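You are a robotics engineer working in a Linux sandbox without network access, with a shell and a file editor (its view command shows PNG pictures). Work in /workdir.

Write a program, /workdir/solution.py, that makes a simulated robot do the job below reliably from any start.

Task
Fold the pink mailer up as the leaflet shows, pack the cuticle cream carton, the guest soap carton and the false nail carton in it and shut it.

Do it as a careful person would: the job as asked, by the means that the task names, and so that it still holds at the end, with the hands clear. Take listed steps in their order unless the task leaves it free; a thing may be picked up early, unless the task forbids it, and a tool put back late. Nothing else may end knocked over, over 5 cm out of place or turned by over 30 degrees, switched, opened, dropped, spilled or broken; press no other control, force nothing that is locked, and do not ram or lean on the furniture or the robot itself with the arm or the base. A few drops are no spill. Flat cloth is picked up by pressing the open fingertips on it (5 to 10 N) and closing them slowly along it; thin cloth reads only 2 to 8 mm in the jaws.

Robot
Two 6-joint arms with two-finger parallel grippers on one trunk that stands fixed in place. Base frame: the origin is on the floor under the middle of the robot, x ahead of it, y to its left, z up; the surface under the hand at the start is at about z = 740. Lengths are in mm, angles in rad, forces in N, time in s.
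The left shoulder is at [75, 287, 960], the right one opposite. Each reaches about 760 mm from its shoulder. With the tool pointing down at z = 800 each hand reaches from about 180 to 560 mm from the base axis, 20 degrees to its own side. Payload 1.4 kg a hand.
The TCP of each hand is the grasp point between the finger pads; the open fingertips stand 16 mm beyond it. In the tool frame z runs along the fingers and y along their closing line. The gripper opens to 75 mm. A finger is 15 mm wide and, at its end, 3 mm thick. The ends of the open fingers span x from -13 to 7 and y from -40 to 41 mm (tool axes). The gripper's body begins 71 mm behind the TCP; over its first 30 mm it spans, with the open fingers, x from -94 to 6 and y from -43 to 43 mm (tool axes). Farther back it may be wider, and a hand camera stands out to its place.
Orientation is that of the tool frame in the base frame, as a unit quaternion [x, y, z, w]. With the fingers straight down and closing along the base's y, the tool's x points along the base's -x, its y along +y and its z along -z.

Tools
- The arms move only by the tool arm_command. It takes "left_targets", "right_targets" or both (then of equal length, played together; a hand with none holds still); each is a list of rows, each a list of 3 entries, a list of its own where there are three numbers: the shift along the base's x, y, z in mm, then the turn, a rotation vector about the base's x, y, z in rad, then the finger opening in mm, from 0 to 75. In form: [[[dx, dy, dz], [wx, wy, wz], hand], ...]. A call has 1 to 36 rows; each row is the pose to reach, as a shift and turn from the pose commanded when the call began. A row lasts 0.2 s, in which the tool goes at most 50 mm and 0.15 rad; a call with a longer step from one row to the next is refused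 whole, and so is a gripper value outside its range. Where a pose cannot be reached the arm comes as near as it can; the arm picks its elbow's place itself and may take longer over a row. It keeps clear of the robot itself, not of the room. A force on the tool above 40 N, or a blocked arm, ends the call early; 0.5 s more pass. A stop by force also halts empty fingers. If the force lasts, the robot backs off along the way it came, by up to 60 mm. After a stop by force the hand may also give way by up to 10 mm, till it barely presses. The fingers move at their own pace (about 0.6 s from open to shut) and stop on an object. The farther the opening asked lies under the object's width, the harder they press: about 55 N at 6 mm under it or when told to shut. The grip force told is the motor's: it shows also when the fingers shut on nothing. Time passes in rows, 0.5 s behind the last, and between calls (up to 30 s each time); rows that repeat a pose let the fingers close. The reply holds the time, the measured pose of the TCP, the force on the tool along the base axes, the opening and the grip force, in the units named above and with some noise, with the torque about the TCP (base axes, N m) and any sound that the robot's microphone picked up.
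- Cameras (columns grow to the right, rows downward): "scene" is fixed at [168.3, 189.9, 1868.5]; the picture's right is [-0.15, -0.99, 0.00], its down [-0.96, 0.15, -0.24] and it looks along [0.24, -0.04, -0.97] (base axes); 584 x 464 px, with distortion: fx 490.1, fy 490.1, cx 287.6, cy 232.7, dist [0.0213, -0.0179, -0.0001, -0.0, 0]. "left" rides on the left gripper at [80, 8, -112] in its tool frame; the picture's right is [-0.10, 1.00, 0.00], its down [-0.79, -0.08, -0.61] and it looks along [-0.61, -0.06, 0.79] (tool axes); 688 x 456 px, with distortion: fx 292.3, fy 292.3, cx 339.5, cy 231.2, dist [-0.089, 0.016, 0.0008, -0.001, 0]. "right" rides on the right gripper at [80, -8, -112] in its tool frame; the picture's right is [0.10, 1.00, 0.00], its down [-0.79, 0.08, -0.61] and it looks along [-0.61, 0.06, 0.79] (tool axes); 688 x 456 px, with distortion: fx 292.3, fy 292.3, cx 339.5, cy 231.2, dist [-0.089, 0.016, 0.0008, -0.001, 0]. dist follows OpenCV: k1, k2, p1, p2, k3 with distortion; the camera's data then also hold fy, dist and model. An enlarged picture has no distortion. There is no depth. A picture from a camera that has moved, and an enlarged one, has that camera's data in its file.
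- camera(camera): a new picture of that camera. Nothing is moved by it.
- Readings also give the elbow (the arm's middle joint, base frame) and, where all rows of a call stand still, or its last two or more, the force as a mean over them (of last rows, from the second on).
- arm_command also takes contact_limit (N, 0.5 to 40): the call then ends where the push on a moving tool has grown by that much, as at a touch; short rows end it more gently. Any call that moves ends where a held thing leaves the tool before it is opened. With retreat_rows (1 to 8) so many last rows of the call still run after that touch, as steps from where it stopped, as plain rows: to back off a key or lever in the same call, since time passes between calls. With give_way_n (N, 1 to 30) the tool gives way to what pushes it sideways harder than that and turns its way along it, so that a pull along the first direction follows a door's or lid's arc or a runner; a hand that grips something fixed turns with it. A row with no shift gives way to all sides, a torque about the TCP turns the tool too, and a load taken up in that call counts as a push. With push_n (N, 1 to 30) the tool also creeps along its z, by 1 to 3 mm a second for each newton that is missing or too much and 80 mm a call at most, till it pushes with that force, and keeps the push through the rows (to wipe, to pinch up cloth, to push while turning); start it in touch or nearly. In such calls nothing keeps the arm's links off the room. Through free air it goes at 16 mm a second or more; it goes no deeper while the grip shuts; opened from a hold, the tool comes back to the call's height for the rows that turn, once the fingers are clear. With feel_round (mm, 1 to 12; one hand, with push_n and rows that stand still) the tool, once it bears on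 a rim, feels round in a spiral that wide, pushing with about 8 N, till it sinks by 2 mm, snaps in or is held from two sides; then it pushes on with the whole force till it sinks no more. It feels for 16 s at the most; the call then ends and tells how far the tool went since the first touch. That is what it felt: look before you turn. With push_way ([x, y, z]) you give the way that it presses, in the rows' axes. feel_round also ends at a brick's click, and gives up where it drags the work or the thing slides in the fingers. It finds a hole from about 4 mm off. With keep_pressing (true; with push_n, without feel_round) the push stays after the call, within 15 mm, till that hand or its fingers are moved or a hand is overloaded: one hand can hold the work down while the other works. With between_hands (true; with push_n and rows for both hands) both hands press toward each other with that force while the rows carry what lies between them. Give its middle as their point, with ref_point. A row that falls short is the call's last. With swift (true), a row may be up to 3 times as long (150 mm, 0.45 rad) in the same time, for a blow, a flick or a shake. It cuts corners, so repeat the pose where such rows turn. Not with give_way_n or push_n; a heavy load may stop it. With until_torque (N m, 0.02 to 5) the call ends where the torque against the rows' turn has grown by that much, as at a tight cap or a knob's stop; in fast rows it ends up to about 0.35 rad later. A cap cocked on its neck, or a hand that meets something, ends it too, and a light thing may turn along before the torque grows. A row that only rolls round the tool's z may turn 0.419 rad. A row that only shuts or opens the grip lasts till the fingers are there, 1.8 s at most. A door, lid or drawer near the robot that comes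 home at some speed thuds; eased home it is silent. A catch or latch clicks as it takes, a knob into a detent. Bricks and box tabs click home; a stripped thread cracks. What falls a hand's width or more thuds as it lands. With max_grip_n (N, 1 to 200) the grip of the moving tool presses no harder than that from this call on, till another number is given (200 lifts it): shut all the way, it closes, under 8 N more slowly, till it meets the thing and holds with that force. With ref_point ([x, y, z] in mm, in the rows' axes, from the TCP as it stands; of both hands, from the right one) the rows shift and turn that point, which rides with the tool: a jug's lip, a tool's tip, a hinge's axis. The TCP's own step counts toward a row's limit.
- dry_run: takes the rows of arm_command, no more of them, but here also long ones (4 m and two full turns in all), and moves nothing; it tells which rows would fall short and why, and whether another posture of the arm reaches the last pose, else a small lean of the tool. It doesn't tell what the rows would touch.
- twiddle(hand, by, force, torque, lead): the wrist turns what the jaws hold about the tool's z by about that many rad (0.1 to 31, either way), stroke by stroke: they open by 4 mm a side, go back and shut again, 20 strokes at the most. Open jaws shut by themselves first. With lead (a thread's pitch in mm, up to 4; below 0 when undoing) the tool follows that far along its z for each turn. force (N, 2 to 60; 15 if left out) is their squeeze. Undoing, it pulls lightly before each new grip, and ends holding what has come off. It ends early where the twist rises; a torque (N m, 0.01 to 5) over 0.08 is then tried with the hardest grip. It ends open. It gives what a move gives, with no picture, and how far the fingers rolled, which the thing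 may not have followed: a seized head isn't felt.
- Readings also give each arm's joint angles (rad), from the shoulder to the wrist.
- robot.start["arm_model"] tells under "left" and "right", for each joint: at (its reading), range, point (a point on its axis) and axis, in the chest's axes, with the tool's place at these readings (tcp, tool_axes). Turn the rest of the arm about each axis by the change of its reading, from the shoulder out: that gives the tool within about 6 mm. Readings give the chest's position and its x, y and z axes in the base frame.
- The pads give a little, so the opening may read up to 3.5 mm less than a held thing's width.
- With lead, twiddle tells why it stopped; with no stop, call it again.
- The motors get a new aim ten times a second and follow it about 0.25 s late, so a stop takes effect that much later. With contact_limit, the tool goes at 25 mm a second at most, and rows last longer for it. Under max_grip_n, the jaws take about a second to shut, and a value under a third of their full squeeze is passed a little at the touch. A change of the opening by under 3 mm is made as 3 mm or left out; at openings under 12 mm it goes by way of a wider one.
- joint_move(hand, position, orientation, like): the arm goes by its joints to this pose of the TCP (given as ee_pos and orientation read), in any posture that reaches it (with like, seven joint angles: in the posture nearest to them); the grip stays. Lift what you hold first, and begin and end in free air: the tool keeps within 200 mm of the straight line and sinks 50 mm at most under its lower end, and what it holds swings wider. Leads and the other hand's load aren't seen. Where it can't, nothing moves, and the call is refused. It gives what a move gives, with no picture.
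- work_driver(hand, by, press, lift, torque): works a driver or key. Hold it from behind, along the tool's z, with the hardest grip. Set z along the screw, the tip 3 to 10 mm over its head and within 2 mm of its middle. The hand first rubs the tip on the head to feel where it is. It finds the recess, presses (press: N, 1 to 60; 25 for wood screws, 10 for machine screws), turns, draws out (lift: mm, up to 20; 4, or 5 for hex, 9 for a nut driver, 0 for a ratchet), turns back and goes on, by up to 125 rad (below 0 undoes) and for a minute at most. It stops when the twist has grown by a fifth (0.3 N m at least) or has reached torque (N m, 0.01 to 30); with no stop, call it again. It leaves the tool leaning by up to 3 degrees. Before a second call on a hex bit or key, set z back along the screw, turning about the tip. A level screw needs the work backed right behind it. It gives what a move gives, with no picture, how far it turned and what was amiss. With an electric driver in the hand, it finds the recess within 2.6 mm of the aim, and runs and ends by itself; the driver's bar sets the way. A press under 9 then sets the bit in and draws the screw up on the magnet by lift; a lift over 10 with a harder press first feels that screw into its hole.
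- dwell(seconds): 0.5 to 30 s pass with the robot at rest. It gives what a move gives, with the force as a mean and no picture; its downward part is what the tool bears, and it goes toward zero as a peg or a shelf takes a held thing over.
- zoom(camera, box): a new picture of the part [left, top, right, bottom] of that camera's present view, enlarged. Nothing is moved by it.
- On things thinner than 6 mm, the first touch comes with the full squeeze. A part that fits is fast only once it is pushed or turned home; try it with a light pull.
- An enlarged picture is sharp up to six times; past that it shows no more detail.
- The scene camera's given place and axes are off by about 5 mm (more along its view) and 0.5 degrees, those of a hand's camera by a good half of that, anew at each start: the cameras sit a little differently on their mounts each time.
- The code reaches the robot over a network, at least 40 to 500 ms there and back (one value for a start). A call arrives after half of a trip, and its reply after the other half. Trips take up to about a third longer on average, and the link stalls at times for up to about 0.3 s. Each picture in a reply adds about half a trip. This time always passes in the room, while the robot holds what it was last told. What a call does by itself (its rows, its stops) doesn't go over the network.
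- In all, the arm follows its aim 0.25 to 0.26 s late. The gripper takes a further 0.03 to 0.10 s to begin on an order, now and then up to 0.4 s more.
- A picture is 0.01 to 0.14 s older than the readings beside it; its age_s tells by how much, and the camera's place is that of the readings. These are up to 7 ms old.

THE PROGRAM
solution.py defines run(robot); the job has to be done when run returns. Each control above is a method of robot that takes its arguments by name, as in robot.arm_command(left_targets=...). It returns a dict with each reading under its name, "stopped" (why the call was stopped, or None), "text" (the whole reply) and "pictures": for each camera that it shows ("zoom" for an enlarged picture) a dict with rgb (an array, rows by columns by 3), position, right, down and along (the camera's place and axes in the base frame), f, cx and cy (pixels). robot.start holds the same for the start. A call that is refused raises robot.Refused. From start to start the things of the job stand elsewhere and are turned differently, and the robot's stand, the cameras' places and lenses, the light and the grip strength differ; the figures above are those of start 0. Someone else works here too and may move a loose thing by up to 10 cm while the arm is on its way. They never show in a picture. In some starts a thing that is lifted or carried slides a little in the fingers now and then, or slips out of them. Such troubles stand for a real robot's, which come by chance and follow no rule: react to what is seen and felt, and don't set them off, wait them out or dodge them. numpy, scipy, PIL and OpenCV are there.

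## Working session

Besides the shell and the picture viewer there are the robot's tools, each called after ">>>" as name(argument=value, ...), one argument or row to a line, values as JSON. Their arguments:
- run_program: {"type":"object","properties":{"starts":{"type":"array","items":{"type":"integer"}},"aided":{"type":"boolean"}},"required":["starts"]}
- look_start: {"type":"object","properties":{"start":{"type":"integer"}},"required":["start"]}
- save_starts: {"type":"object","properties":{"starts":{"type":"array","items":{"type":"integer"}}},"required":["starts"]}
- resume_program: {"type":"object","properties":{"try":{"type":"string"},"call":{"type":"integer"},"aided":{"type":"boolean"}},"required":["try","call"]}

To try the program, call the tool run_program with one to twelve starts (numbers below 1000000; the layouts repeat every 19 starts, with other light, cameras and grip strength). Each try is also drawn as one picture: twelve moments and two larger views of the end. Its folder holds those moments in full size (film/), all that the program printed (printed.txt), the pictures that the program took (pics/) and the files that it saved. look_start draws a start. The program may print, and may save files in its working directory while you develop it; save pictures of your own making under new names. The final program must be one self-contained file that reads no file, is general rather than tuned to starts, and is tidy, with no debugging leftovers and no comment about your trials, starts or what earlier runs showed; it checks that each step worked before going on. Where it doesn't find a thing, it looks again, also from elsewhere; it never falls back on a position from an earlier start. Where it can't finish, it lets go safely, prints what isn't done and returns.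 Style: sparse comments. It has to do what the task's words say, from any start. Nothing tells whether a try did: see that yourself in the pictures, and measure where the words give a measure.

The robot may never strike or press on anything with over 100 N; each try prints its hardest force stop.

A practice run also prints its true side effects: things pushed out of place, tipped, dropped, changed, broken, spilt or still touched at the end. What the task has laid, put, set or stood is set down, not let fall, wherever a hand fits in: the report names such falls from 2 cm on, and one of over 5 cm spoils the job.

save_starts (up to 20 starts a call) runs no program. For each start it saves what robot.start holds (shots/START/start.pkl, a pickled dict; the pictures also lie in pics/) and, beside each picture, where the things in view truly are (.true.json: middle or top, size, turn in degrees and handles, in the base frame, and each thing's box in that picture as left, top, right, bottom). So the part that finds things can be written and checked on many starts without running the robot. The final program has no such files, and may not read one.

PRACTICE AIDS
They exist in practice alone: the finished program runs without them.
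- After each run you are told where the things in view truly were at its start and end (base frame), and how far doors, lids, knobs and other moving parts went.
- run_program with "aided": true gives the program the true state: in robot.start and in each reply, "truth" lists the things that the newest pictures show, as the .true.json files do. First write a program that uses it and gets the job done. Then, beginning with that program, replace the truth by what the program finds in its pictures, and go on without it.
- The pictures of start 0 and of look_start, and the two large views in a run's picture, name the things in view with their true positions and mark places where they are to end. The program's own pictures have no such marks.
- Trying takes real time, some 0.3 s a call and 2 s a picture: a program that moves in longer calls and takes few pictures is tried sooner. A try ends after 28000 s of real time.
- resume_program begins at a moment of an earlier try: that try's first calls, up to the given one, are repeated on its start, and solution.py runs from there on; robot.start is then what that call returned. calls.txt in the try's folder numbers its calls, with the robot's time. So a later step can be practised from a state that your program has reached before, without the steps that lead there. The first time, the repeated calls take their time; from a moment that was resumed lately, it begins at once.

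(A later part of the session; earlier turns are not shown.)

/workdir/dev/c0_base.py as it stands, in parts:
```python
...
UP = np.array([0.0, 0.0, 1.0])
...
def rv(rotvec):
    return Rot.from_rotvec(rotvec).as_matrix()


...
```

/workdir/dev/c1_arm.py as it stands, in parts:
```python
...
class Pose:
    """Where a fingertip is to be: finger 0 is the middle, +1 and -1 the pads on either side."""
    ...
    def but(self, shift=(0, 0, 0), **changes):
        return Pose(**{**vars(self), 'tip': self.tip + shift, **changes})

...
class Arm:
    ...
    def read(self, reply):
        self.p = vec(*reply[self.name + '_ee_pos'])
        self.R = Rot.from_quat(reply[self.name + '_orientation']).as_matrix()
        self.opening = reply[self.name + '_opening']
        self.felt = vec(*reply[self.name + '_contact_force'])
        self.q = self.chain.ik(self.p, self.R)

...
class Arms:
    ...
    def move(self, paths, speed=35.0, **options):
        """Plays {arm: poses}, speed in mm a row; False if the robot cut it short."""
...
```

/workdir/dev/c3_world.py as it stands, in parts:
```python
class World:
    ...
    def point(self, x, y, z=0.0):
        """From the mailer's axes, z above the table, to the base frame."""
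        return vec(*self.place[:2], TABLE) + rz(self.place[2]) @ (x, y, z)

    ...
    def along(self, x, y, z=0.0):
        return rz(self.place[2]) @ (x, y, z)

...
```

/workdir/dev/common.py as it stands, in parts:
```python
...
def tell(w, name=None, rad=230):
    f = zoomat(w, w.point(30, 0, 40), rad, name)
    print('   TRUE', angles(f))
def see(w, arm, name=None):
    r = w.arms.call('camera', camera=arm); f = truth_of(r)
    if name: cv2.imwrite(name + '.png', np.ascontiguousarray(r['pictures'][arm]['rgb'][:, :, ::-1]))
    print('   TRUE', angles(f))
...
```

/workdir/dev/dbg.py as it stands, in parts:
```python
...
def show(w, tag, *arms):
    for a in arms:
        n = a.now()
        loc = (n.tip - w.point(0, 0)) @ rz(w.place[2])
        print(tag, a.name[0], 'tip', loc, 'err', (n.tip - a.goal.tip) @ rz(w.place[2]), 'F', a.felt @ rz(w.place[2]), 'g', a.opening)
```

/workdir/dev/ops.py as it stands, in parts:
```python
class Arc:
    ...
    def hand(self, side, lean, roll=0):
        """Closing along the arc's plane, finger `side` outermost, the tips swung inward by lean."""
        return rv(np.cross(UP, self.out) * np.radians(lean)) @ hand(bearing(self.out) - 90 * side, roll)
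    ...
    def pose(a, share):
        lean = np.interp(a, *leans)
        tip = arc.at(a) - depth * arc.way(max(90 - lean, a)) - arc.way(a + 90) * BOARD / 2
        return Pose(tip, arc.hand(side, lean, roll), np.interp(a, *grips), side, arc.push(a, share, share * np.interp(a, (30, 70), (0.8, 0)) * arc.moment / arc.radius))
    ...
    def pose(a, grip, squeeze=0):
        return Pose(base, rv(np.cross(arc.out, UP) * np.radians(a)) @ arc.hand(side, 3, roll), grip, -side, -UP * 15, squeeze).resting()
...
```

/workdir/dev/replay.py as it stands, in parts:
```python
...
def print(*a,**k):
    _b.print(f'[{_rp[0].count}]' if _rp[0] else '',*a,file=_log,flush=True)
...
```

```bash
cd /workdir && cat dev/common.py dev/ops.py dev/e20.py dev/mk.sh dev/lg.sh dev/pv.sh dev/dbg.py
```

```text
PARK = {'left': Pose((230, 600, 930), hand(60), 75), 'right': Pose((290, -420, 930), hand(-25), 75)}
def peek(w, arm, pose):
    w.arms.swing({arm: pose}); w.arms.move({arm: [pose]})
    s = w.fit(w.view(arm.name))
    if s < 0.45: print('peek', arm.name, 'share %.2f n %d mad %.2f' % w.last[:3])
    arm.goal = arm.now(); arm.let_rest()
def cal_left(w):
    c = w.point(0, 0)
    for d, h in (((30, 0, 200), (0, 0, 0)), ((30, 30, 110), (-50, 10, 0)), ((20, 0, 100), (40, 10, 0)), ((60, 0, 90), (0, 25, -25)), ((30, -60, 80), (-20, 10, 30)),
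                 ((-30, 0, 70), (-80, 0, 20)), ((0, 60, 70), (70, 0, -20)), ((80, 0, 70), (-10, 20, 0))):
        peek(w, w.arms.left, Pose(c + d, hand(*h), 0))
def cal_right(w):
    c = w.point(0, 0); R = w.arms.right
    for d, h in (((20, -150, 150), (60, 15, 0)), ((20, -90, 100), (30, 20, 25)), ((0, -80, 100), (100, 28, -20)), ((20, -20, 90), (70, 42, 0)), ((0, -120, 70), (0, 5, 30)), ((20, -60, 80), (135, 15, -38))):
        p = Pose(c + d, hand(*h), 0)
        if R.reaches(p): peek(w, R, p)
        else: print('no reach', d, h)
def unit(v): return v / np.linalg.norm(v)
def go(w, arm, pose, high=0):
    A = w.arms
    if high:
        A.move({arm: [arm.leaned(arm.goal.but(tip=(*arm.goal.tip[:2], max(arm.goal.tip[2], TABLE + high))))]})
        A.swing({arm: arm.leaned(pose.but(tip=(*pose.tip[:2], max(pose.tip[2], TABLE + high))))}); A.move({arm: [pose]})
    else: A.swing({arm: pose})
def overview(w):
    L = w.arms.left
    go(w, L, Pose(w.point(20, 0, 170), hand(0), 75)); old = w.place.copy(); w.find_flat(); s = w.fit(w.view('left')); print('   flat at', '%.2f' % s, w.place)
    L.goal = L.now()
def shift(w, to):
    A, L = w.arms, w.arms.left
    d = np.r_[np.subtract(to, w.place[:2]), 0]
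    on = Pose(w.point(0, 0, BOARD), hand(0), 0)
    go(w, L, on.but(UP * 40)); A.press(L, on, 7); start = L.now().tip
    pull = L.goal.force + unit(d) * 3.5
    A.move({L: [L.goal.but(force=pull), L.goal.but(tip=start + d, force=pull)]}, 10); A.insist(L, unit(d))
    A.release(L, UP * 50)
def turn(w, by):
    A, L = w.arms, w.arms.left
    s = np.sign(by); c = w.point(50, -70); p = w.point(s * (46 + 6), 200); R = w.hand(by * -0.5)
    n = w.along(-s, 0)
    on = Pose(p - n * 10, R, 0)
    go(w, L, on.but(UP * 40)); h = A.press(L, on, 3)
    path = [L.goal.but(tip=c + rz(a) @ (p - c) + UP * h, R=rz(a) @ R, force=rz(a) @ n * 2.5 - UP * 2.5) for a in np.linspace(0, by, 8)]
    A.move({L: path}, 8); show(w, 'turned', L)
    A.release(L, UP * 50 - rz(by) @ n * 8)
def tell(w, name=None, rad=230):
    f = zoomat(w, w.point(30, 0, 40), rad, name)
    print('   TRUE', angles(f))
def see(w, arm, name=None):
    r = w.arms.call('camera', camera=arm); f = truth_of(r)
    if name: cv2.imwrite(name + '.png', np.ascontiguousarray(r['pictures'][arm]['rgb'][:, :, ::-1]))
    print('   TRUE', angles(f))
def prepare(robot, site=(380, 260, -20)):
    A = Arms(robot); w = World(A); L, R = A.left, A.right
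    A.swing({L: PARK['left'], R: PARK['right']})
    w.find_flat(); cal_left(w)
    for _ in range(3):
        if abs(w.place[2] - site[2]) > 2: turn(w, site[2] - w.place[2]); overview(w)
    for _ in range(3):
        if np.linalg.norm(w.place[:2] - site[:2]) > 6: shift(w, site[:2]); overview(w)
    go(w, L, PARK['left']); cal_right(w)
    print('prepared')
    return A, w, L, R
class Arc:
    """The circle that a panel's edge follows about a level hinge."""
    def __init__(self, w, hinge, out, radius, moment):
        self.pivot, self.out, self.radius, self.moment = w.point(*hinge, BOARD / 2), w.along(*out), radius, moment
    def way(self, angle):
        return self.out * np.cos(np.radians(angle)) + UP * np.sin(np.radians(angle))
    def at(self, angle):
        return self.pivot + self.radius * self.way(angle)
    def push(self, angle, share, inward=0.0):
        return self.way(angle + 90) * self.moment / self.radius * np.clip(share, 0, 1) - self.way(angle) * inward
    def hand(self, side, lean, roll=0):
        """Closing along the arc's plane, finger `side` outermost, the tips swung inward by lean."""
        return rv(np.cross(UP, self.out) * np.radians(lean)) @ hand(bearing(self.out) - 90 * side, roll)
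def rest(top): return max(0, 0.55 * (top - 10))
def hold(w, arm, x, y, R, newtons=16, grip=0):
    A = w.arms
    if arm.goal.force[2] < -1: letgo(w, arm, UP * 45)
    pose = Pose(w.point(x, y, BOARD), R, grip).resting()
    go(w, arm, pose.but(UP * 45)); h = A.land(arm, pose, newtons); show(w, 'hold %.1f' % h, arm)
def letgo(w, arm, shift):
    w.arms.release(arm, shift); arm.let_rest(); arm.goal = arm.now()
def sweep(w, arm, arc, side, start, top, leans, grips, depth=20, end=None, name='s', roll=0):
    A = w.arms
    def pose(a, share):
        lean = np.interp(a, *leans)
        tip = arc.at(a) - depth * arc.way(max(90 - lean, a)) - arc.way(a + 90) * BOARD / 2
        return Pose(tip, arc.hand(side, lean, roll), np.interp(a, *grips), side, arc.push(a, share, share * np.interp(a, (30, 70), (0.8, 0)) * arc.moment / arc.radius))
    p0 = pose(start, 0).but(arc.out * 6, force=(0, 0, 0))
    go(w, arm, arm.leaned(p0.but(UP * 50))); A.move({arm: [p0]}); A.settle(arm)
    A.move({arm: [pose(start, 0.5)] * 3}, 6); see(w, arm.name, name + '0')
    for k, (a0, a1) in enumerate(((start, (start + top) / 2), ((start + top) / 2, top))):
        A.move({arm: [pose(a, min(1, 0.5 + (a - start) / 40)) for a in np.linspace(a0, a1, 15)]}, 12)
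        show(w, 'swept', arm); see(w, arm.name, name + str(k + 1))
    tell(w, name + '3')
    end = rest(top) - 8 if end is None else end
    A.move({arm: [pose(a, (a - end) / (top - end)) for a in np.linspace(top, end, 12)]}, 20)
    letgo(w, arm, arc.out * 6 + UP * (depth + 15)); tell(w, name + '4')
def true(name): return TRUTH[{v: k for k, v in SHORT.items()}[name]]['now']
def peel(w, arm, arc, side, tops=(20, 36), inset=6, squeeze=10, roll=0):
    A = w.arms
    def pose(a, grip, squeeze=0):
        return Pose(base, rv(np.cross(arc.out, UP) * np.radians(a)) @ arc.hand(side, 3, roll), grip, -side, -UP * 15, squeeze).resting()
    base = arc.pivot - arc.out * inset + UP * BOARD / 2
    on = pose(0, 75).but(force=(0, 0, 0))
    go(w, arm, on.but(UP * 40)); print('land', A.land(arm, on, 15)); show(w, 'landed', arm)
    base = base + arm.goal.tip - on.tip
    push = dict(push_n=20, push_way=[0, 0, -1]); span = arc.radius + inset
    for top in tops:
        A.move({arm: [pose(0, span, 20)] * 7}, max_grip_n=squeeze, **push); show(w, 'shut', arm)
        A.move({arm: [pose(top, span, 20)]}, 6, **push); show(w, 'peeled', arm); see(w, arm.name, 'peel%d' % top)
        A.move({arm: [pose(top / 2, span, 20), pose(top / 3, 75), pose(top / 3, 75), pose(0, 75)]}, 8, **push)
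    letgo(w, arm, UP * 40); see(w, arm.name)
def poke(w, arm, wall, s, R, lean=80, top=140):
    A = w.arms
    ear = wall[0] + 'ear' + 'LR'[s < 0]; x = 61 if wall == 'back' else -61
    def pose(e, share):
        at = lambda z: w.on(ear, x, s * 124, z, **{wall: lean, ear: e})
        return Pose(at(-7.5), R, 0, 0, (at(1) - at(0)) * 2.7 * share)
    p0 = pose(-14, 0); out = w.along(0, s * 30, 0)
    go(w, arm, p0.but(out + UP * 50)); A.move({arm: [p0.but(out), p0]}, 15); A.settle(arm)
    for a0, a1 in ((-14, 50), (50, top)):
        A.move({arm: [pose(e, np.clip(e / 14, 0, 1)) for e in np.linspace(a0, a1, 10)]}, 8); show(w, ear, arm); see(w, arm.name, f'{ear}{a1:03}')
    A.move({arm: [pose(e, np.clip((e - 75) / 65, 0, 1)) for e in np.linspace(top, 65, 6)] + [pose(65, 0).but(out)]}, 15); tell(w, ear + 'z', 150)
def sync(w, name=None):
    f = zoomat(w, w.point(30, 0, 40), 230, name); print('   SYNC', angles(f))
    m = TRUTH['pink mailer']; w.place[:] = *m['centre'][:2], m['yaw'] + 90
    for n in f:
        if n in SHORT: w.angles[BLANK.index[SHORT[n]]] = TRUTH[n]['now']
def roll(w, arm, s, start, x=-18, ahead=22, depth=9):
    A = w.arms
    def way(a): return vec(np.cos(np.radians(a)), np.sin(np.radians(a)))
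    def pose(outer, fold, lean, grip, mo, mf, net=None):
        a = outer + fold; hinge = vec(88.3, BOARD / 2)
        top = hinge + 63.1 * way(outer); inner = top + 6.6 * way(outer + fold * np.interp(fold, (20, 100), (0.1, 0.5))); edge = inner + 60.4 * way(a)
        along = max(a, 111 - lean); tip = edge - depth * way(along) - way(along + 90) * np.interp(a, (120, 180), (4.4, 1.4))
        lever = np.array([edge - hinge, edge - inner]) if a < along else np.array([tip - hinge, tip - inner])
        f = np.linalg.solve(lever[:, ::-1] * (-1, 1), (mo, mf)) if net is None else net
        if grip is None: grip = 90.5 - tip[0]
        R = rv(w.along(-s, 0) * np.radians(lean)) @ w.hand(0, ahead)
        return Pose(w.point(x, s * tip[0], tip[1]), R, grip, -s, w.along(0, s * f[0], f[1]))
    p0 = pose(0, start, 30, 0, 0, 0).but(w.along(0, s * 7)); p0.tip[2] = max(p0.tip[2], TABLE + 3)
    go(w, arm, p0.but(UP * 40 + w.along(0, s * 15))); A.move({arm: [p0]}, 15); A.settle(arm)
    parts = [[pose(0, start, 30, 0, 0, 0, (-3, 0))] * 3 + [pose(7 * min(1, (f - start) / 20), f, 30, 0, 100, 180, (-4.5, 0.7)) for f in np.linspace(start, 45, 6)[1:]] + [pose(7, f, 30, 0, 100, 180) for f in (55, 65, 75)],
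             [pose(7, 85, 30, 40, 120, 180), pose(15, 90, 30, 75, 180, 180)] + [pose(o, 90, np.interp(o, (50, 92), (30, 10)), 75, 170, 150) for o in np.linspace(25, 92, 8)],
             [pose(92, 100, 5, 75, 170, 170), pose(92, 110, 0, 68, 170, 170)] + [pose(90, f, -2, None, 0, 0, (0, -3.6 * np.cos(np.radians(f - 90)))) for f in (120, 130, 140, 150)],
             [pose(90, f, -2, None, 0, 0, (0, -3.6 * np.cos(np.radians(f - 90)))) for f in (160, 170, 180)]]
    for i, part in enumerate(parts):
        A.move({arm: part}, 7, max_grip_n=30); show(w, 'roll', arm); print([l for l in A.reply['text'].split('\n') if 'ound' in l or 'click' in l]); see(w, arm.name, 'r%d' % i); tell(w, 'q%d' % i, 150)
    A.move({arm: [arm.goal.but(squeeze=10)] * 5}); show(w, 'pinch', arm); print([l for l in A.reply['text'].split('\n') if 'ound' in l or 'click' in l]); see(w, arm.name, 'r4')
    mid = arm.goal.but(tip=arm.goal.tcp + arm.goal.R @ (0, 0, 18), finger=0)
    A.move({arm: [mid.but(grip=35, squeeze=0)] * 4}); see(w, arm.name, 'r5')
    letgo(w, arm, -arm.goal.R[:, 2] * 90); see(w, arm.name, 'r6'); tell(w, 'q6', 150)
def run(robot):
    A, w, L, R = prepare(robot, (345, 260, -15))
    go(w, R, R.leaned(Pose(w.point(60, -200, 120), w.hand(80, 30), 0)))
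    peel(w, L, Arc(w, (-51.5, -45), (-1, 0), 62.1, 350), 1)
    hold(w, R, 88, -55, w.hand(85, 38, 0), 18)
    sweep(w, L, Arc(w, (51.5, -45), (-1, 0), 162, 380), 1, 6, 62, ((0, 60), (3, 10)), ((20, 50), (75, 25)), 11, 7, 'a')
    hold(w, R, 0, -185, w.hand(90, 40, 0), 24, 75)
    w.place[:] = 348, 262, -16
    sweep(w, L, Arc(w, (-51.5, -55), (-1, 0), 62.1, 300), 1, 16, 146, ((20, 90, 170), (3, 12, 20)), ((30, 70), (75, 28)), 11, None, 'd')
    print('front'); sync(w)
    go(w, L, L.leaned(Pose(w.point(0, 60, 150), w.hand(60), 75)))
    sweep(w, L, Arc(w, (51.5, 93), (1, 0), 150, 280), -1, true('back'), 144, ((30, 90, 170), (0, 5, 5)), ((40, 80), (75, 30)), 16, None, 'b')
    print('back')
    go(w, L, L.leaned(Pose(w.point(60, 200, 200), w.hand(90), 0)))
    A.move({R: [R.goal.but(force=(0, 0, 0))]}); letgo(w, R, UP * 100); A.move({R: [R.goal.but(grip=0)] * 3}); sync(w)
    hold(w, R, 0, -50, w.hand(90, 40, 0), 24); sync(w)
    print('held')
    poke(w, L, 'front', 1, w.hand(90, -27), 78, 132)
    poke(w, L, 'back', 1, w.hand(90, -27), 76, 132)
    print('ears')
    A.move({L: [L.goal.but(w.along(0, 40, 60))]}); sync(w)
    peel(w, L, Arc(w, (-20, 153), (0, 1), 65.4, 200), 1, (22, 31, 31), 4, 7, 22); sync(w, 'z')
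    print('side peeled')
    roll(w, L, 1, w.angles[BLANK.index['innerL']] + w.angles[BLANK.index['topL']])
#!/bin/bash
# mk.sh exp [run call]
cd /workdir; cat dev/c[0-9]_*.py dev/dbg.py dev/common.py dev/ops.py dev/$1.py dev/replay.py > solution.py
if [ -n "$2" ]; then echo "RESUME=('$2',$3)" >> solution.py; else echo "RESUME=()" >> solution.py; fi
python3 -m py_compile solution.py
#!/bin/bash
# lg.sh [from_call]: log of the newest run
d=$(ls -dt /workdir/runs/*/ | head -1); echo $d
awk -v n=${1:-0} '{ if (match($0,/^\[[0-9]+\]/)) c=substr($0,2,RLENGTH-2)+0; if (c>=n) print }' $d/log.txt | cut -c1-220; tail -5 $d/printed.txt 2>/dev/null | cut -c1-200
#!/bin/bash
# pv.sh from_call cols width globs: log + montage of newest run
cd /workdir; dev/lg.sh $1; shift; python3 dev/mont.py $(ls -dt runs/*/ | head -1) "$@"
import pickle, time
np.set_printoptions(precision=1, suppress=True, linewidth=200)
TRUTH = {}
PICS = []


def truth_of(reply):
    fresh = []
    for t in reply.get('truth') or []:
        if 'top' not in t:
            n = t['name'].replace('pink mailer ', '')
            TRUTH[n] = t
            fresh.append(n)
    return fresh


SHORT = {'front wall': 'front', 'back wall': 'back', 'lid': 'lid', 'tuck flap': 'flap'}
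for _s, _S in (('left', 'L'), ('right', 'R')):
    SHORT.update({_s + ' front ear': 'fear' + _S, _s + ' back ear': 'bear' + _S, _s + ' lid wing': 'wing' + _S,
                  _s + ' outer wall': 'outer' + _S, _s + ' wall top': 'top' + _S, _s + ' inner wall': 'inner' + _S})


def snap(w, cam, name, box=None):
    r = w.arms.call('zoom', camera=cam, box=box) if box else w.arms.call('camera', camera=cam)
    p = r['pictures']['zoom' if box else cam]
    fresh = truth_of(r)
    if name:
        cv2.imwrite(name + '.png', np.ascontiguousarray(p['rgb'][:, :, ::-1]))
    if cam == 'scene' and not box:
        w.scene = View(p)
    return fresh


def zoomat(w, P, rad, name=None):
    if not hasattr(w, 'scene'):
        snap(w, 'scene', None)
    u, v = w.scene.project(np.array(P, float))
    k = w.scene.f[0] * rad / np.linalg.norm(P - w.scene.p)
    return snap(w, 'scene', name, [int(max(0, u - k * 1.26)), int(max(0, v - k)), int(min(584, u + k * 1.26)), int(min(464, v + k))])


def angles(fresh):
    m = TRUTH.get('pink mailer', {})
    return f"{m.get('centre')} yaw {m.get('yaw', 0) + 90} tilt {m.get('tilt')} | " + ' '.join(
        SHORT.get(n, n) + '=%.1f' % TRUTH[n]['now'] for n in sorted(fresh) if abs(TRUTH[n].get('now', 0)) >= 0.5)


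def show(w, tag, *arms):
    for a in arms:
        n = a.now()
        loc = (n.tip - w.point(0, 0)) @ rz(w.place[2])
        print(tag, a.name[0], 'tip', loc, 'err', (n.tip - a.goal.tip) @ rz(w.place[2]), 'F', a.felt @ rz(w.place[2]), 'g', a.opening)
```

```bash
cd /workdir && cat dev/replay.py tmp/chk.py tmp/load.py dev/mont.py; ls runs | tail -5; ls runs/039_start0; cat runs/039_start0/log.txt | tail -30 | cut -c1-200
```

```text
import pickle as _pk, os as _os
class Replay:
    def __init__(s,robot,src=None,n=0):
        s._r=robot; s.Refused=robot.Refused; s._old=[]; s._n=n; s.count=0; s.start=robot.start
        if src:
            with open(f'/workdir/runs/{src}/replies.pkl','rb') as f:
                s.start=_pk.load(f)
                while len(s._old)<n: s._old.append(_pk.load(f))
        s._f=open('replies.pkl','wb'); _pk.dump(dict(s.start),s._f)
    @property
    def live(s): return s.count>=s._n
    def __getattr__(s,name):
        def call(**kw):
            if s.count<s._n:
                nm,k,r=s._old[s.count]
                assert nm==name,(s.count,nm,name)
            else: r=getattr(s._r,name)(**kw); k=kw
            s.count+=1; _pk.dump((name,k,dict(r)),s._f); s._f.flush()
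            return r
        return call
import builtins as _b
_log=open('log.txt','w'); _rp=[None]
def print(*a,**k):
    _b.print(f'[{_rp[0].count}]' if _rp[0] else '',*a,file=_log,flush=True)
_run=run
def run(robot):
    _rp[0]=Replay(robot,*RESUME)
    _run(_rp[0])
# offline reach check: runs dev/$1.py with a robot that follows commands exactly
import sys
exec(open('tmp/load.py').read())
for _f in ('dev/common.py','dev/ops.py',f'dev/{sys.argv[1]}.py'): exec(compile(open(_f).read(),_f,'exec'))
def _move(self, paths, speed=35, **o):
    for arm, path in paths.items():
        for p in path:
            q=arm.joints(p); s=arm.chain.slack(q)
            if s<0.04 or q[2]+ (2.98-arm.chain.limits[2][1])>2.75: print('  !!',arm.name,((p.tip-W.point(0,0))@rz(W.place[2])).round(),'slack %.2f'%s,'q3 %.2f'%(q[2]+2.98-arm.chain.limits[2][1]),np.degrees(q).round())
        arm.goal=path[-1]; arm.q=arm.joints(arm.goal); arm.felt=UP*10
    return True
Arms.land=lambda s,a,p,n:(_move(s,{a:[p.but(force=-UP*n)]}),0)[1]; Arms.move=_move; Arms.settle=lambda *a,**k:None
def prepare(robot, site):
    global W
    A=Arms(Fake(0)); W=World(A); W.place[:]=site; A.left.goal=PARK['left']; A.right.goal=PARK['right']; return A,W,A.left,A.right
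sync=show=see=tell=lambda *a,**k:None
true=lambda n:{'back':22,'front':15}.get(n,0)
Arms.reply={"text":""}
run(None)
import glob
for _f in sorted(glob.glob('/workdir/dev/c[0-9]_*.py'))+['/workdir/dev/dbg.py']: exec(compile(open(_f).read(),_f,'exec'))
class Fake:
    def __init__(s,n=0): s.start=pickle.load(open(f'/workdir/shots/{n}/start.pkl','rb'))
    def camera(s,camera): return s.start
import sys,cv2,numpy as np,glob,os
# usage: mont.py dir cols width names...
d=sys.argv[1]; cols=int(sys.argv[2]); W=int(sys.argv[3]); fs=[]
for n in sys.argv[4:]: fs+=sorted(glob.glob(os.path.join(d,n+'.png')))
ims=[]
for f in fs:
    im=cv2.imread(f); H=int(W*0.73); k=min(W/im.shape[1],H/im.shape[0]); im=cv2.resize(im,None,fx=k,fy=k,interpolation=cv2.INTER_AREA if k<1 else cv2.INTER_CUBIC)
    o=np.zeros((H,W,3),np.uint8); o[:im.shape[0],:im.shape[1]]=im[:H,:W]; cv2.putText(o,os.path.basename(f)[:-4],(4,16),0,0.55,(0,255,0),2); ims.append(o)
while len(ims)%cols: ims.append(ims[0]*0)
cv2.imwrite('/workdir/tmp/a.png',np.vstack([np.hstack(ims[i:i+cols]) for i in range(0,len(ims),cols)]))
035_start0
036_start0
037_start0
038_start0
039_start0
a0.png
a1.png
a2.png
a3.png
a4.png
b0.png
b1.png
b2.png
b3.png
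b4.png
calls.txt
d0.png
d1.png
d2.png
d3.png
d4.png
film
film.png
log.txt
peel20.png
peel36.png
pics
printed.txt
replies.pkl
solution.py
[125] peeled l tip [-53.1 -47.8   1.5] err [-5.5 -0.6 -2.6] F [ 3.1  2.7 13.6] g 58.1
[126]    TRUE [346.0, 258.0, 741.0] yaw -16.0 tilt 0 | front=40.7
[129]    TRUE [346.0, 258.0, 742.0] yaw -16.0 tilt 0 | front=13.1 outerL=0.5 outerR=0.5
[139] hold -1.1 r tip [ 86.1 -55.7   2.2] err [-1.6 -1.8 -3.3] F [ 1.  -2.2 20.2] g 0.0
[146]    TRUE [346.0, 259.0, 742.0] yaw -16.0 tilt 0 | front=14.0
[147] swept l tip [-79.8 -45.5  80.5] err [ 2.4 -0.5  0.5] F [-3.   0.3 -3.2] g 53.2
[148]    TRUE [350.0, 259.0, 760.0] yaw -16.0 tilt 21 | back=20.4 front=37.2 outerR=1.7
[149] swept l tip [-20.  -45.7 134.3] err [ 3.8 -0.7  1.4] F [-5.2  0.9 -0.4] g 25.5
[150]    TRUE [367.0, 254.0, 783.0] yaw -16.0 tilt 52 | back=52.1 front=30.5 outerR=1.7
[152]    TRUE [367.0, 254.0, 783.0] yaw -16.0 tilt 53 | back=52.2 front=30.4 outerR=1.7
[155]    TRUE [349.0, 259.0, 754.0] yaw -16.0 tilt 14 | back=14.4 front=18.4 outerR=2.6
[169] hold -3.1 r tip [  -4.5 -185.1   -1.2] err [-3.8 -4.7 -4.7] F [-0.7 -1.9 23.6] g 74.5
[176]    TRUE [348.0, 262.0, 742.0] yaw -16.0 tilt 0 | back=16.0 front=19.6
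[177] swept l tip [-55.1 -54.   53. ] err [5.7 1.  1.4] F [-3.2  0.7  1.9] g 39.5
[178]    TRUE [354.0, 260.0, 746.0] yaw -18.0 tilt 0 | back=16.5 front=78.5 innerR=1.9 outerR=-3.1 topR=1.4
[179] swept l tip [ -8.2 -54.6  32.7] err [1.8 0.4 1.6] F [-4.7  2.5 16.7] g 28.1
[180]    TRUE [354.0, 260.0, 741.0] yaw -18.0 tilt 0 | back=16.5 front=140.5 fearL=-5.6 fearR=-5.6
[181]    TRUE [354.0, 260.0, 741.0] yaw -18.0 tilt 0 | back=16.5 front=141.2 fearL=-8.2 fearR=-8.2
[184]    TRUE [354.0, 260.0, 742.0] yaw -18.0 tilt 0 | back=16.5 front=75.4 fearL=-1.1 fearR=-1.1
[184] front
[185]    SYNC [354.0, 260.0, 742.0] yaw -18.0 tilt 0 | back=16.5 front=75.4 fearL=-1.1 fearR=-1.1
[193]    TRUE [354.0, 260.0, 742.0] yaw -18.0 tilt 0 | back=10.8 lid=-2.7 fearR=-1.1
[194] swept l tip [ 73.1  93.1 135. ] err [-4.   0.1  2. ] F [ 5.4  2.2 -0.6] g 42.2
[195]    TRUE [354.0, 260.0, 741.0] yaw -18.0 tilt 0 | back=15.3 fearL=-1.1 fearR=-1.1
[196] swept l tip [-59.9  89.9  80.6] err [-3.8 -3.1 -0.6] F [ 2.7  1.  -0.4] g 30.0
[197]    TRUE [354.0, 260.0, 741.0] yaw -18.0 tilt 0 | front=75.4 fearL=-1.1 fearR=-1.1
[198]    TRUE [354.0, 260.0, 741.0] yaw -18.0 tilt 0 | front=75.4 fearL=-1.1 fearR=-1.1
[201]    TRUE [354.0, 260.0, 742.0] yaw -18.0 tilt 0 | back=15.3 lid=-2.2 fearR=-1.1
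[201] back
[206]    SYNC [356.0, 259.0, 755.0] yaw -18.0 tilt 15 | front=75.4 fearL=-1.1 fearR=-1.1
```

View /workdir/runs/039_start0/b0.png

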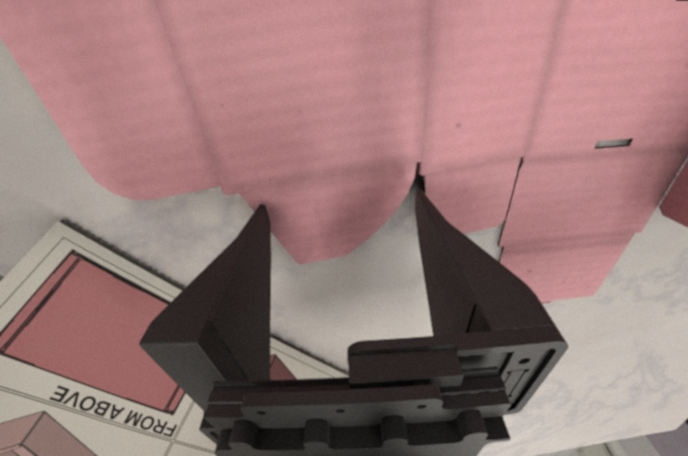

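View /workdir/start0/pics/000_scene.png

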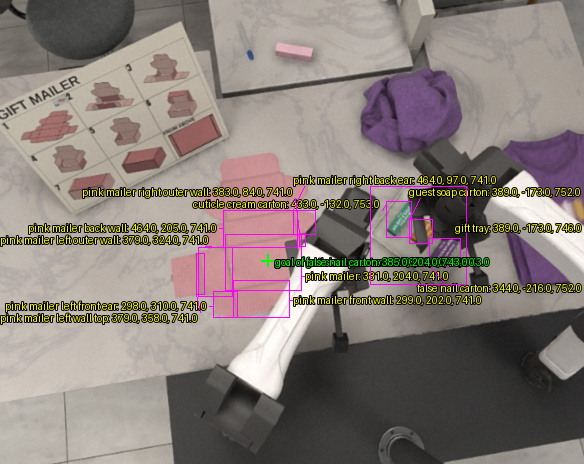

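```bash
cd /workdir && sed -i 's/p0 = pose(start, 0).but(arc.out \* 6, force=(0, 0, 0))/p0 = pose(start, 0).but(arc.out * gap, force=(0, 0, 0))/; s/end=None, name=.s., roll=0):/end=None, name="s", roll=0, gap=6):/; s/p0 = pose(0, start, 30, 0, 0, 0).but/p0 = pose(0, start, 30, 0, 0, 0, (0, 0)).but/' dev/ops.py && sed -i "s/Arc(w, (51.5, 93), (1, 0), 150, 280), -1, true('back'), 144, ((30, 90, 170), (0, 5, 5)), ((40, 80), (75, 30)), 16, None, 'b')/Arc(w, (51.5, 100), (1, 0), 149, 280), -1, true('back'), 144, ((30, 90, 170), (0, 5, 5)), ((40, 80), (75, 30)), 18, None, 'b', gap=13)/" dev/e20.py && grep -n "gap" dev/ops.py dev/e20.py | cut -c1-150 && python3 tmp/chk.py e20 | tail -20 && dev/mk.sh e20 038_start0 184
```

```text
dev/ops.py:22:def sweep(w, arm, arc, side, start, top, leans, grips, depth=20, end=None, name="s", roll=0, gap=6):
dev/ops.py:28:    p0 = pose(start, 0).but(arc.out * gap, force=(0, 0, 0))
dev/e20.py:12:    sweep(w, L, Arc(w, (51.5, 100), (1, 0), 149, 280), -1, true('back'), 144, ((30, 90, 170), (0, 5, 5)), ((40, 80), (75, 30)), 18, None
land 0
front
back
held
ears
land 0
side peeled
[]
[]
[]
[]
[]
```

>>> resume_program(
  try="038_start0",
  call=184,
  aided=true,
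)

```text
start 0: the program ran to its end; ended at 457 s after 106 calls; force stops 1, the hardest at 52 N; side effects: gift is still touched; gift left side is still touched; gift left inner is still touched; picture: runs/040_start0/film.png
truly, at the start (base frame, mm): pink mailer middle [381.0, 204.0, 741.0], turned -89.0 degrees; cuticle cream carton middle [433.0, -132.0, 753.0], turned 134.0 degrees; pink mailer top [385.0, 204.0, 743.0], turned -89.0 degrees; guest soap carton middle [389.0, -173.0, 752.0], turned 134.0 degrees; false nail carton middle [344.0, -216.0, 752.0], turned 134.0 degrees; gift tray middle [389.0, -173.0, 746.0], turned 134.0 degrees; pink mailer right front ear middle [301.0, 95.0, 741.0], turned to -0.0 degrees (shut 90.0, open 0.0); pink mailer right inner wall middle [384.0, 15.0, 741.0], turned to -0.0 degrees (shut 90.0, open 0.0); pink mailer front wall middle [299.0, 202.0, 741.0], turned to 0.0 degrees (shut 90.0, open 0.0); pink mailer right outer wall middle [383.0, 84.0, 741.0], turned to -0.0 degrees (shut 90.0, open 0.0); pink mailer right wall top middle [383.0, 49.0, 741.0], turned to -0.0 degrees (shut 90.0, open 0.0); pink mailer right back ear middle [464.0, 97.0, 741.0], turned to 0.0 degrees (shut 90.0, open 0.0); pink mailer left front ear middle [298.0, 310.0, 741.0], turned to -0.0 degrees (shut 90.0, open 0.0); pink mailer back wall middle [464.0, 205.0, 741.0], turned to -0.0 degrees (shut 90.0, open 0.0); pink mailer left outer wall middle [379.0, 324.0, 741.0], turned to -0.0 degrees (shut 90.0, open 0.0); pink mailer left wall top middle [379.0, 358.0, 741.0], turned to -0.0 degrees (shut 90.0, open 0.0)
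truly, at the end (base frame, mm): pink mailer middle [340.0, 305.0, 793.0], turned -105.0 degrees; cuticle cream carton middle [433.0, -132.0, 753.0], turned 134.0 degrees; pink mailer top [344.0, 304.0, 795.0], turned -105.0 degrees; guest soap carton middle [389.0, -173.0, 752.0], turned 134.0 degrees; false nail carton middle [344.0, -216.0, 752.0], turned 134.0 degrees; pink mailer left front ear middle [316.0, 383.0, 858.0], turned to 83.5 degrees (shut 90.0, open 0.0); pink mailer left inner wall middle [351.0, 351.0, 876.0], turned to 115.3 degrees (shut 90.0, open 0.0); pink mailer left outer wall middle [360.0, 381.0, 856.0], turned to 77.3 degrees (shut 90.0, open 0.0); pink mailer left wall top middle [358.0, 377.0, 890.0], turned to 1.0 degrees (shut 90.0, open 0.0); pink mailer right outer wall middle [312.0, 196.0, 753.0], turned to 2.7 degrees (shut 90.0, open 0.0); pink mailer right back ear middle [377.0, 182.0, 781.0], turned to -1.0 degrees (shut 90.0, open 0.0); pink mailer left back ear middle [403.0, 360.0, 860.0], turned to 82.2 degrees (shut 90.0, open 0.0); pink mailer front wall middle [276.0, 312.0, 819.0], turned to 67.2 degrees (shut 90.0, open 0.0); pink mailer right front ear middle [251.0, 215.0, 780.0], turned to -1.0 degrees (shut 90.0, open 0.0); pink mailer right wall top middle [303.0, 164.0, 743.0], turned to 10.7 degrees (shut 90.0, open 0.0); pink mailer back wall middle [403.0, 279.0, 820.0], turned to 59.8 degrees (shut 90.0, open 0.0)
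truly, parts that move: pink mailer right front ear turns from 90 (shut) to 0 (open) degrees: -0 at the start, -1.1 to -0 on the way, -1 at the end; pink mailer right inner wall turns from 90 (shut) to 0 (open) degrees: -0 at the start, -0 to 0.3 on the way, 0.2 at the end; pink mailer front wall turns from 90 (shut) to 0 (open) degrees: 0 at the start, 0 to 76.5 on the way, 67.2 at the end; pink mailer right outer wall turns from 90 (shut) to 0 (open) degrees: -0 at the start, -0 to 2.7 on the way, 2.7 at the end; pink mailer right wall top turns from 90 (shut) to 0 (open) degrees: -0 at the start, -0.2 to 10.7 on the way, 10.7 at the end; pink mailer right back ear turns from 90 (shut) to 0 (open) degrees: 0 at the start, -2.9 to 0.2 on the way, -1 at the end; pink mailer left front ear turns from 90 (shut) to 0 (open) degrees: -0 at the start, -1.1 to 133.7 on the way, 83.5 at the end; pink mailer back wall turns from 90 (shut) to 0 (open) degrees: -0 at the start, -0 to 76.3 on the way, 59.8 at the end
```

```bash
cd /workdir && dev/pv.sh 186 4 400 'bearL*' 'z' 'r?' 'q?' 
```

```text
/workdir/runs/040_start0/
[193]    TRUE [354.0, 260.0, 741.0] yaw -18.0 tilt 0 | back=16.4 wingL=-0.5 lid=-0.8 fearR=-1.1
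[194] swept l tip [ 78.1 101.5 130.9] err [1.3 1.5 0.8] F [ 5.5  2.2 -0.2] g 40.7
[195]    TRUE [353.0, 260.0, 742.0] yaw -17.0 tilt 0 | back=71.6 wingL=4.4 lid=8.5 fearR=-1.1
[196] swept l tip [-55.3  98.7  78.9] err [-1.6 -1.3 -0.6] F [2.6 2.1 1.7] g 28.9
[197]    TRUE [353.0, 260.0, 742.0] yaw -17.0 tilt 0 | fearL=-1.1 wingL=6.2 lid=11.8 bearR=-2.3 fearR=-1.1
[198]    TRUE [353.0, 260.0, 742.0] yaw -17.0 tilt 0 | fearL=-1.1 wingL=6.2 lid=11.8 bearR=-2.9 fearR=-1.1
[201]    TRUE [353.0, 260.0, 742.0] yaw -17.0 tilt 0 | back=69.8 bearL=-1.1 wingL=1.4 lid=1.2 bearR=-1.1 fearR=-1.1
[201] back
[206]    SYNC [353.0, 260.0, 742.0] yaw -17.0 tilt 0 | back=69.8 bearL=-1.1 wingL=1.4 lid=1.2 bearR=-1.1 fearR=-1.1
[218] hold -0.2 r tip [ -1.5 -51.4   2.2] err [-2.2 -3.9 -4.3] F [-1.5  0.9 20.1] g 0.0
[219]    SYNC [354.0, 262.0, 741.0] yaw -17.0 tilt 0 | back=69.5 front=75.4 bearL=-1.1 wingL=1.4 lid=1.2 bearR=-1.1 fearR=-1.1
[219] held
[225] fearL l tip [-24.  115.2  20.7] err [ 4.9 -0.6  4.8] F [-3.4 -0.5 -0.6] g 0.0
[226]    TRUE [354.0, 262.0, 741.0] yaw -17.0 tilt 0 | back=69.5 front=76.5 bearL=-1.1 fearL=52.5 bearR=-1.1 fearR=-1.1
[227] fearL l tip [-24.2  59.5  22. ] err [-4.  -5.   4.2] F [ 2.1  2.8 -2.1] g 0.0
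[228]    TRUE [354.0, 262.0, 741.0] yaw -17.0 tilt 0 | back=69.5 front=71.5 bearL=-1.1 fearL=133.5 bearR=-1.1 fearR=-1.1
[230]    TRUE [354.0, 262.0, 741.0] yaw -17.0 tilt 0 | back=69.5 front=71.5 bearL=-1.1 fearL=69.8 bearR=-1.1 fearR=-1.1
[236] bearL l tip [ 22.4 108.3  17. ] err [-7.1 -7.5  0.3] F [ 4.   4.1 -1.8] g 0.0
[237]    TRUE [354.0, 261.0, 741.0] yaw -18.0 tilt 0 | back=76.3 front=71.5 bearL=61.4 fearL=69.8 bearR=-1.1 fearR=-1.1
[238] bearL l tip [14.9 56.1 21.8] err [-5.9 -8.3  2.9] F [ 1.3  2.9 -0.4] g 0.0
[239]    TRUE [354.0, 261.0, 741.0] yaw -18.0 tilt 0 | back=63.7 front=71.5 bearL=121.1 fearL=69.8 wingL=1.4 bearR=-1.1 fearR=-1.1
[241]    TRUE [354.0, 261.0, 741.0] yaw -18.0 tilt 0 | back=61.5 front=71.5 bearL=48.8 fearL=69.8 bearR=-1.1 fearR=-1.1
[241] ears
[243]    SYNC [354.0, 261.0, 741.0] yaw -18.0 tilt 0 | back=61.5 front=71.5 bearL=48.8 wingL=1.4 bearR=-1.1 fearR=-1.1
[251] land 1.2362454209228417
[251] landed l tip [-21.  151.8   5.2] err [-2.   1.6 -1.1] F [-0.9 -5.9  8.9] g 74.9
[252] shut l tip [-20.4 155.4   4.8] err [-1.4  5.2 -1.5] F [ 1.8  2.9 10.4] g 60.0
[253] peeled l tip [-18.9 154.2   2.8] err [ 0.2  4.  -4.3] F [-1.9 -0.4 19.5] g 56.2
[254]    TRUE [354.0, 261.0, 741.0] yaw -17.0 tilt 0 | back=61.5 front=71.5 bearL=48.8 fearL=69.8 innerL=22.3 bearR=-1.1 fearR=-1.1
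[256] shut l tip [-19.7 157.4   4.1] err [-0.6  7.2 -2.2] F [-1.9 -0.5 14.7] g 54.7
[257] peeled l tip [-19.1 153.2   3.3] err [-0.1  3.  -4.1] F [ 0.1  3.4 11.5] g 54.7
[258]    TRUE [354.0, 261.0, 741.0] yaw -17.0 tilt 0 | back=61.5 front=71.5 bearL=48.8 fearL=69.8 innerL=28.7 topL=1.8 bearR=-1.1 fearR=-1.1
[260] shut l tip [-19.3 157.7   4.6] err [-0.3  7.5 -1.7] F [ 0.2  2.2 11.9] g 54.0
[261] peeled l tip [-19.1 153.9   3.4] err [-0.1  3.7 -4. ] F [-0.7  4.2 10.4] g 54.0
[262]    TRUE [354.0, 261.0, 741.0] yaw -17.0 tilt 0 | back=61.5 front=71.5 bearL=48.8 fearL=69.8 innerL=29.4 topL=1.0 bearR=-1.1 fearR=-1.1
[265]    TRUE [354.0, 261.0, 741.0] yaw -18.0 tilt 0 | back=61.5 front=71.5 fearL=69.8 innerL=8.7 topL=-1.5 bearR=-1.1 fearR=-1.1
[266]    SYNC [354.0, 261.0, 741.0] yaw -18.0 tilt 0 | back=61.5 front=71.5 fearL=69.8 innerL=8.7 topL=-1.5 bearR=-1.1 fearR=-1.1
[266] side peeled
[272] roll l tip [-13.1 170.8  60.3] err [ 4.9  2.9 -2.9] F [-0.1  4.8 -0.8] g 0.0
[272] []
[273]    TRUE [355.0, 261.0, 741.0] yaw -18.0 tilt 0 | back=61.5 front=71.5 bearL=48.9 fearL=69.8 innerL=48.8 outerL=12.0 topL=12.7 bearR=-1.1 fearR=-1.1
[274]    TRUE [355.0, 261.0, 741.0] yaw -18.0 tilt 0 | back=61.5 front=71.5 bearL=48.9 fearL=69.8 innerL=48.8 outerL=12.0 topL=12.7 bearR=-1.1 fearR=-1.1
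[275] roll l tip [-16.5  39.   64.3] err [ 1.5  8.8 -4.6] F [1.1 2.4 0. ] g 74.9
[275] []
[276]    TRUE [355.0, 261.0, 741.0] yaw -18.0 tilt 0 | back=59.8 front=68.0 bearL=89.5 fearL=89.5 innerL=90.4 outerL=90.0 topL=12.0 bearR=-1.1 fearR=-1.1
[277]    TRUE [355.0, 261.0, 741.0] yaw -18.0 tilt 0 | back=59.8 front=68.0 bearL=89.5 fearL=89.5 innerL=90.6 outerL=90.0 topL=12.0 bearR=-1.1 fearR=-1.1
[278] roll l tip [-20.9  45.4  21.3] err [-2.9 -9.6 -1.1] F [-7.5 -5.8 29.4] g 55.9
[278] []
[279]    TRUE [355.0, 261.0, 741.0] yaw -18.0 tilt 0 | back=59.8 front=68.7 bearL=88.6 fearL=101.0 innerL=118.8 outerL=88.4 topL=-1.3 bearR=-1.1 fearR=-1.1
[280]    TRUE [355.0, 261.0, 741.0] yaw -18.0 tilt 0 | back=59.8 front=68.7 bearL=88.5 fearL=99.8 innerL=119.4 outerL=88.3 topL=-1.3 bearR=-1.1 fearR=-1.1
[281] CUT stopped in row 3 (left hand): the force on the tool passed its limit at 52 N (the readings are from after the stop); the commanded pose is now the measured one []
[281] roll l tip [-19.9  56.9  19.5] err [0. 0. 0.] F [-4.6 -0.3 12. ] g 53.6
[281] []
[282]    TRUE [355.0, 261.0, 741.0] yaw -18.0 tilt 0 | back=59.8 front=68.1 bearL=87.2 fearL=89.9 innerL=124.0 outerL=86.1 topL=-1.4 bearR=-1.1 fearR=-1.1
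[283]    TRUE [355.0, 261.0, 741.0] yaw -18.0 tilt 0 | back=59.8 front=68.1 bearL=86.9 fearL=87.4 innerL=125.4 outerL=85.5 topL=-1.9 bearR=-1.1 fearR=-1.1
[284] pinch l tip [-20.1  59.2  18.6] err [-0.3  2.3 -0.9] F [-2.6 -3.   6.1] g 51.7
[284] []
[285]    TRUE [355.0, 261.0, 741.0] yaw -18.0 tilt 0 | back=59.8 front=67.8 bearL=87.1 fearL=87.6 innerL=126.2 outerL=85.9 topL=-1.8 bearR=-1.1 fearR=-1.1
[287]    TRUE [355.0, 262.0, 742.0] yaw -18.0 tilt 0 | back=59.8 front=67.6 bearL=87.2 fearL=87.6 innerL=126.5 outerL=86.1 topL=-1.8 bearR=-1.1 fearR=-1.1
[289]    TRUE [341.0, 305.0, 793.0] yaw -15.0 tilt 20 | back=59.8 front=67.3 bearL=82.3 fearL=83.6 innerL=115.3 outerL=77.6 topL=1.0 bearR=-1.0 fearR=-1.0 outerR=2.7 topR=9.9
[290]    TRUE [340.0, 305.0, 793.0] yaw -15.0 tilt 21 | back=59.8 front=67.2 bearL=82.2 fearL=83.5 innerL=115.3 outerL=77.4 topL=1.0 bearR=-1.0 fearR=-1.0 outerR=2.7 topR=10.5
```

View /workdir/tmp/a.png

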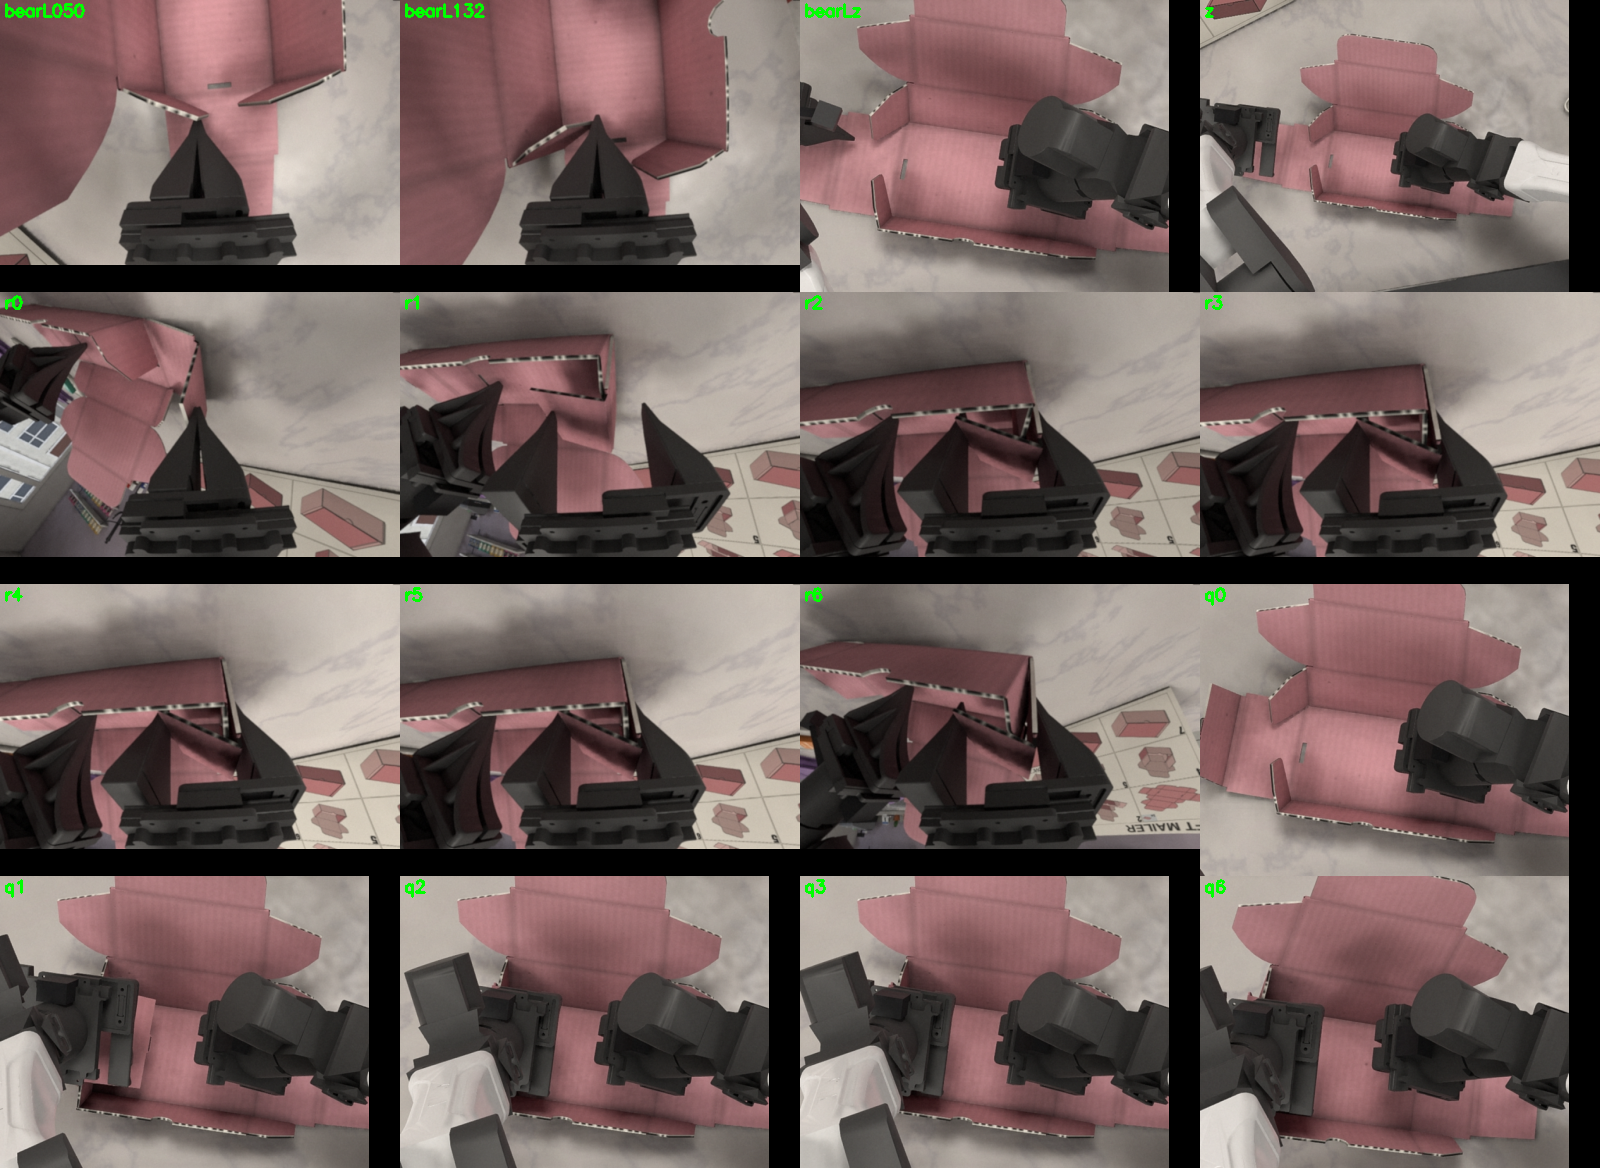

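```bash
cd /workdir && python3 - <<'E'
s=open('dev/ops.py').read()
a=s.index("             [pose(92, 100, 5, 75")
s=s[:a]+'''             ]
    def astride(z, grip, lean=0, down=0):
        R = rv(w.along(-s, 0) * np.radians(lean)) @ w.hand(0, ahead)
        return Pose(w.point(x, s * (90.5 - grip), z), R, grip, -s, -UP * down)
    parts += [[astride(61, 50, 8, 3), astride(60, 50, 4, 3), astride(60, 26, 0, 6), astride(60, 26, 0, 6)], [astride(40, 26, 0, 6)], [astride(22, 26, 0, 3)]]
    for i, part in enumerate(parts):
        A.move({arm: part}, 7, max_grip_n=30); show(w, 'roll', arm); sound(A); see(w, arm.name, 'r%d' % i); tell(w, 'q%d' % i, 150)
    mid = arm.goal.but(tip=w.point(x, s * 85, 22), finger=0, force=(0, 0, 0))
    A.move({arm: [mid.but(grip=0)] * 7}); show(w, 'pinch', arm); sound(A); see(w, arm.name, 'r5'); tell(w, 'q5', 150)
    A.move({arm: [mid.but(grip=35, squeeze=0)] * 4}); sound(A); see(w, arm.name, 'r6'); tell(w, 'q6', 150)
def sound(A): print('   ', [l for l in A.reply['text'].split('\\n') if 'sound' in l.lower() or 'click' in l or 'heard' in l])
'''
open('dev/ops.py','w').write(s)
E
python3 tmp/chk.py e20 | tail -8 && dev/mk.sh e20 040_start0 277
```

```text
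side peeled
    []
    []
    []
    []
    []
    []
    []
```

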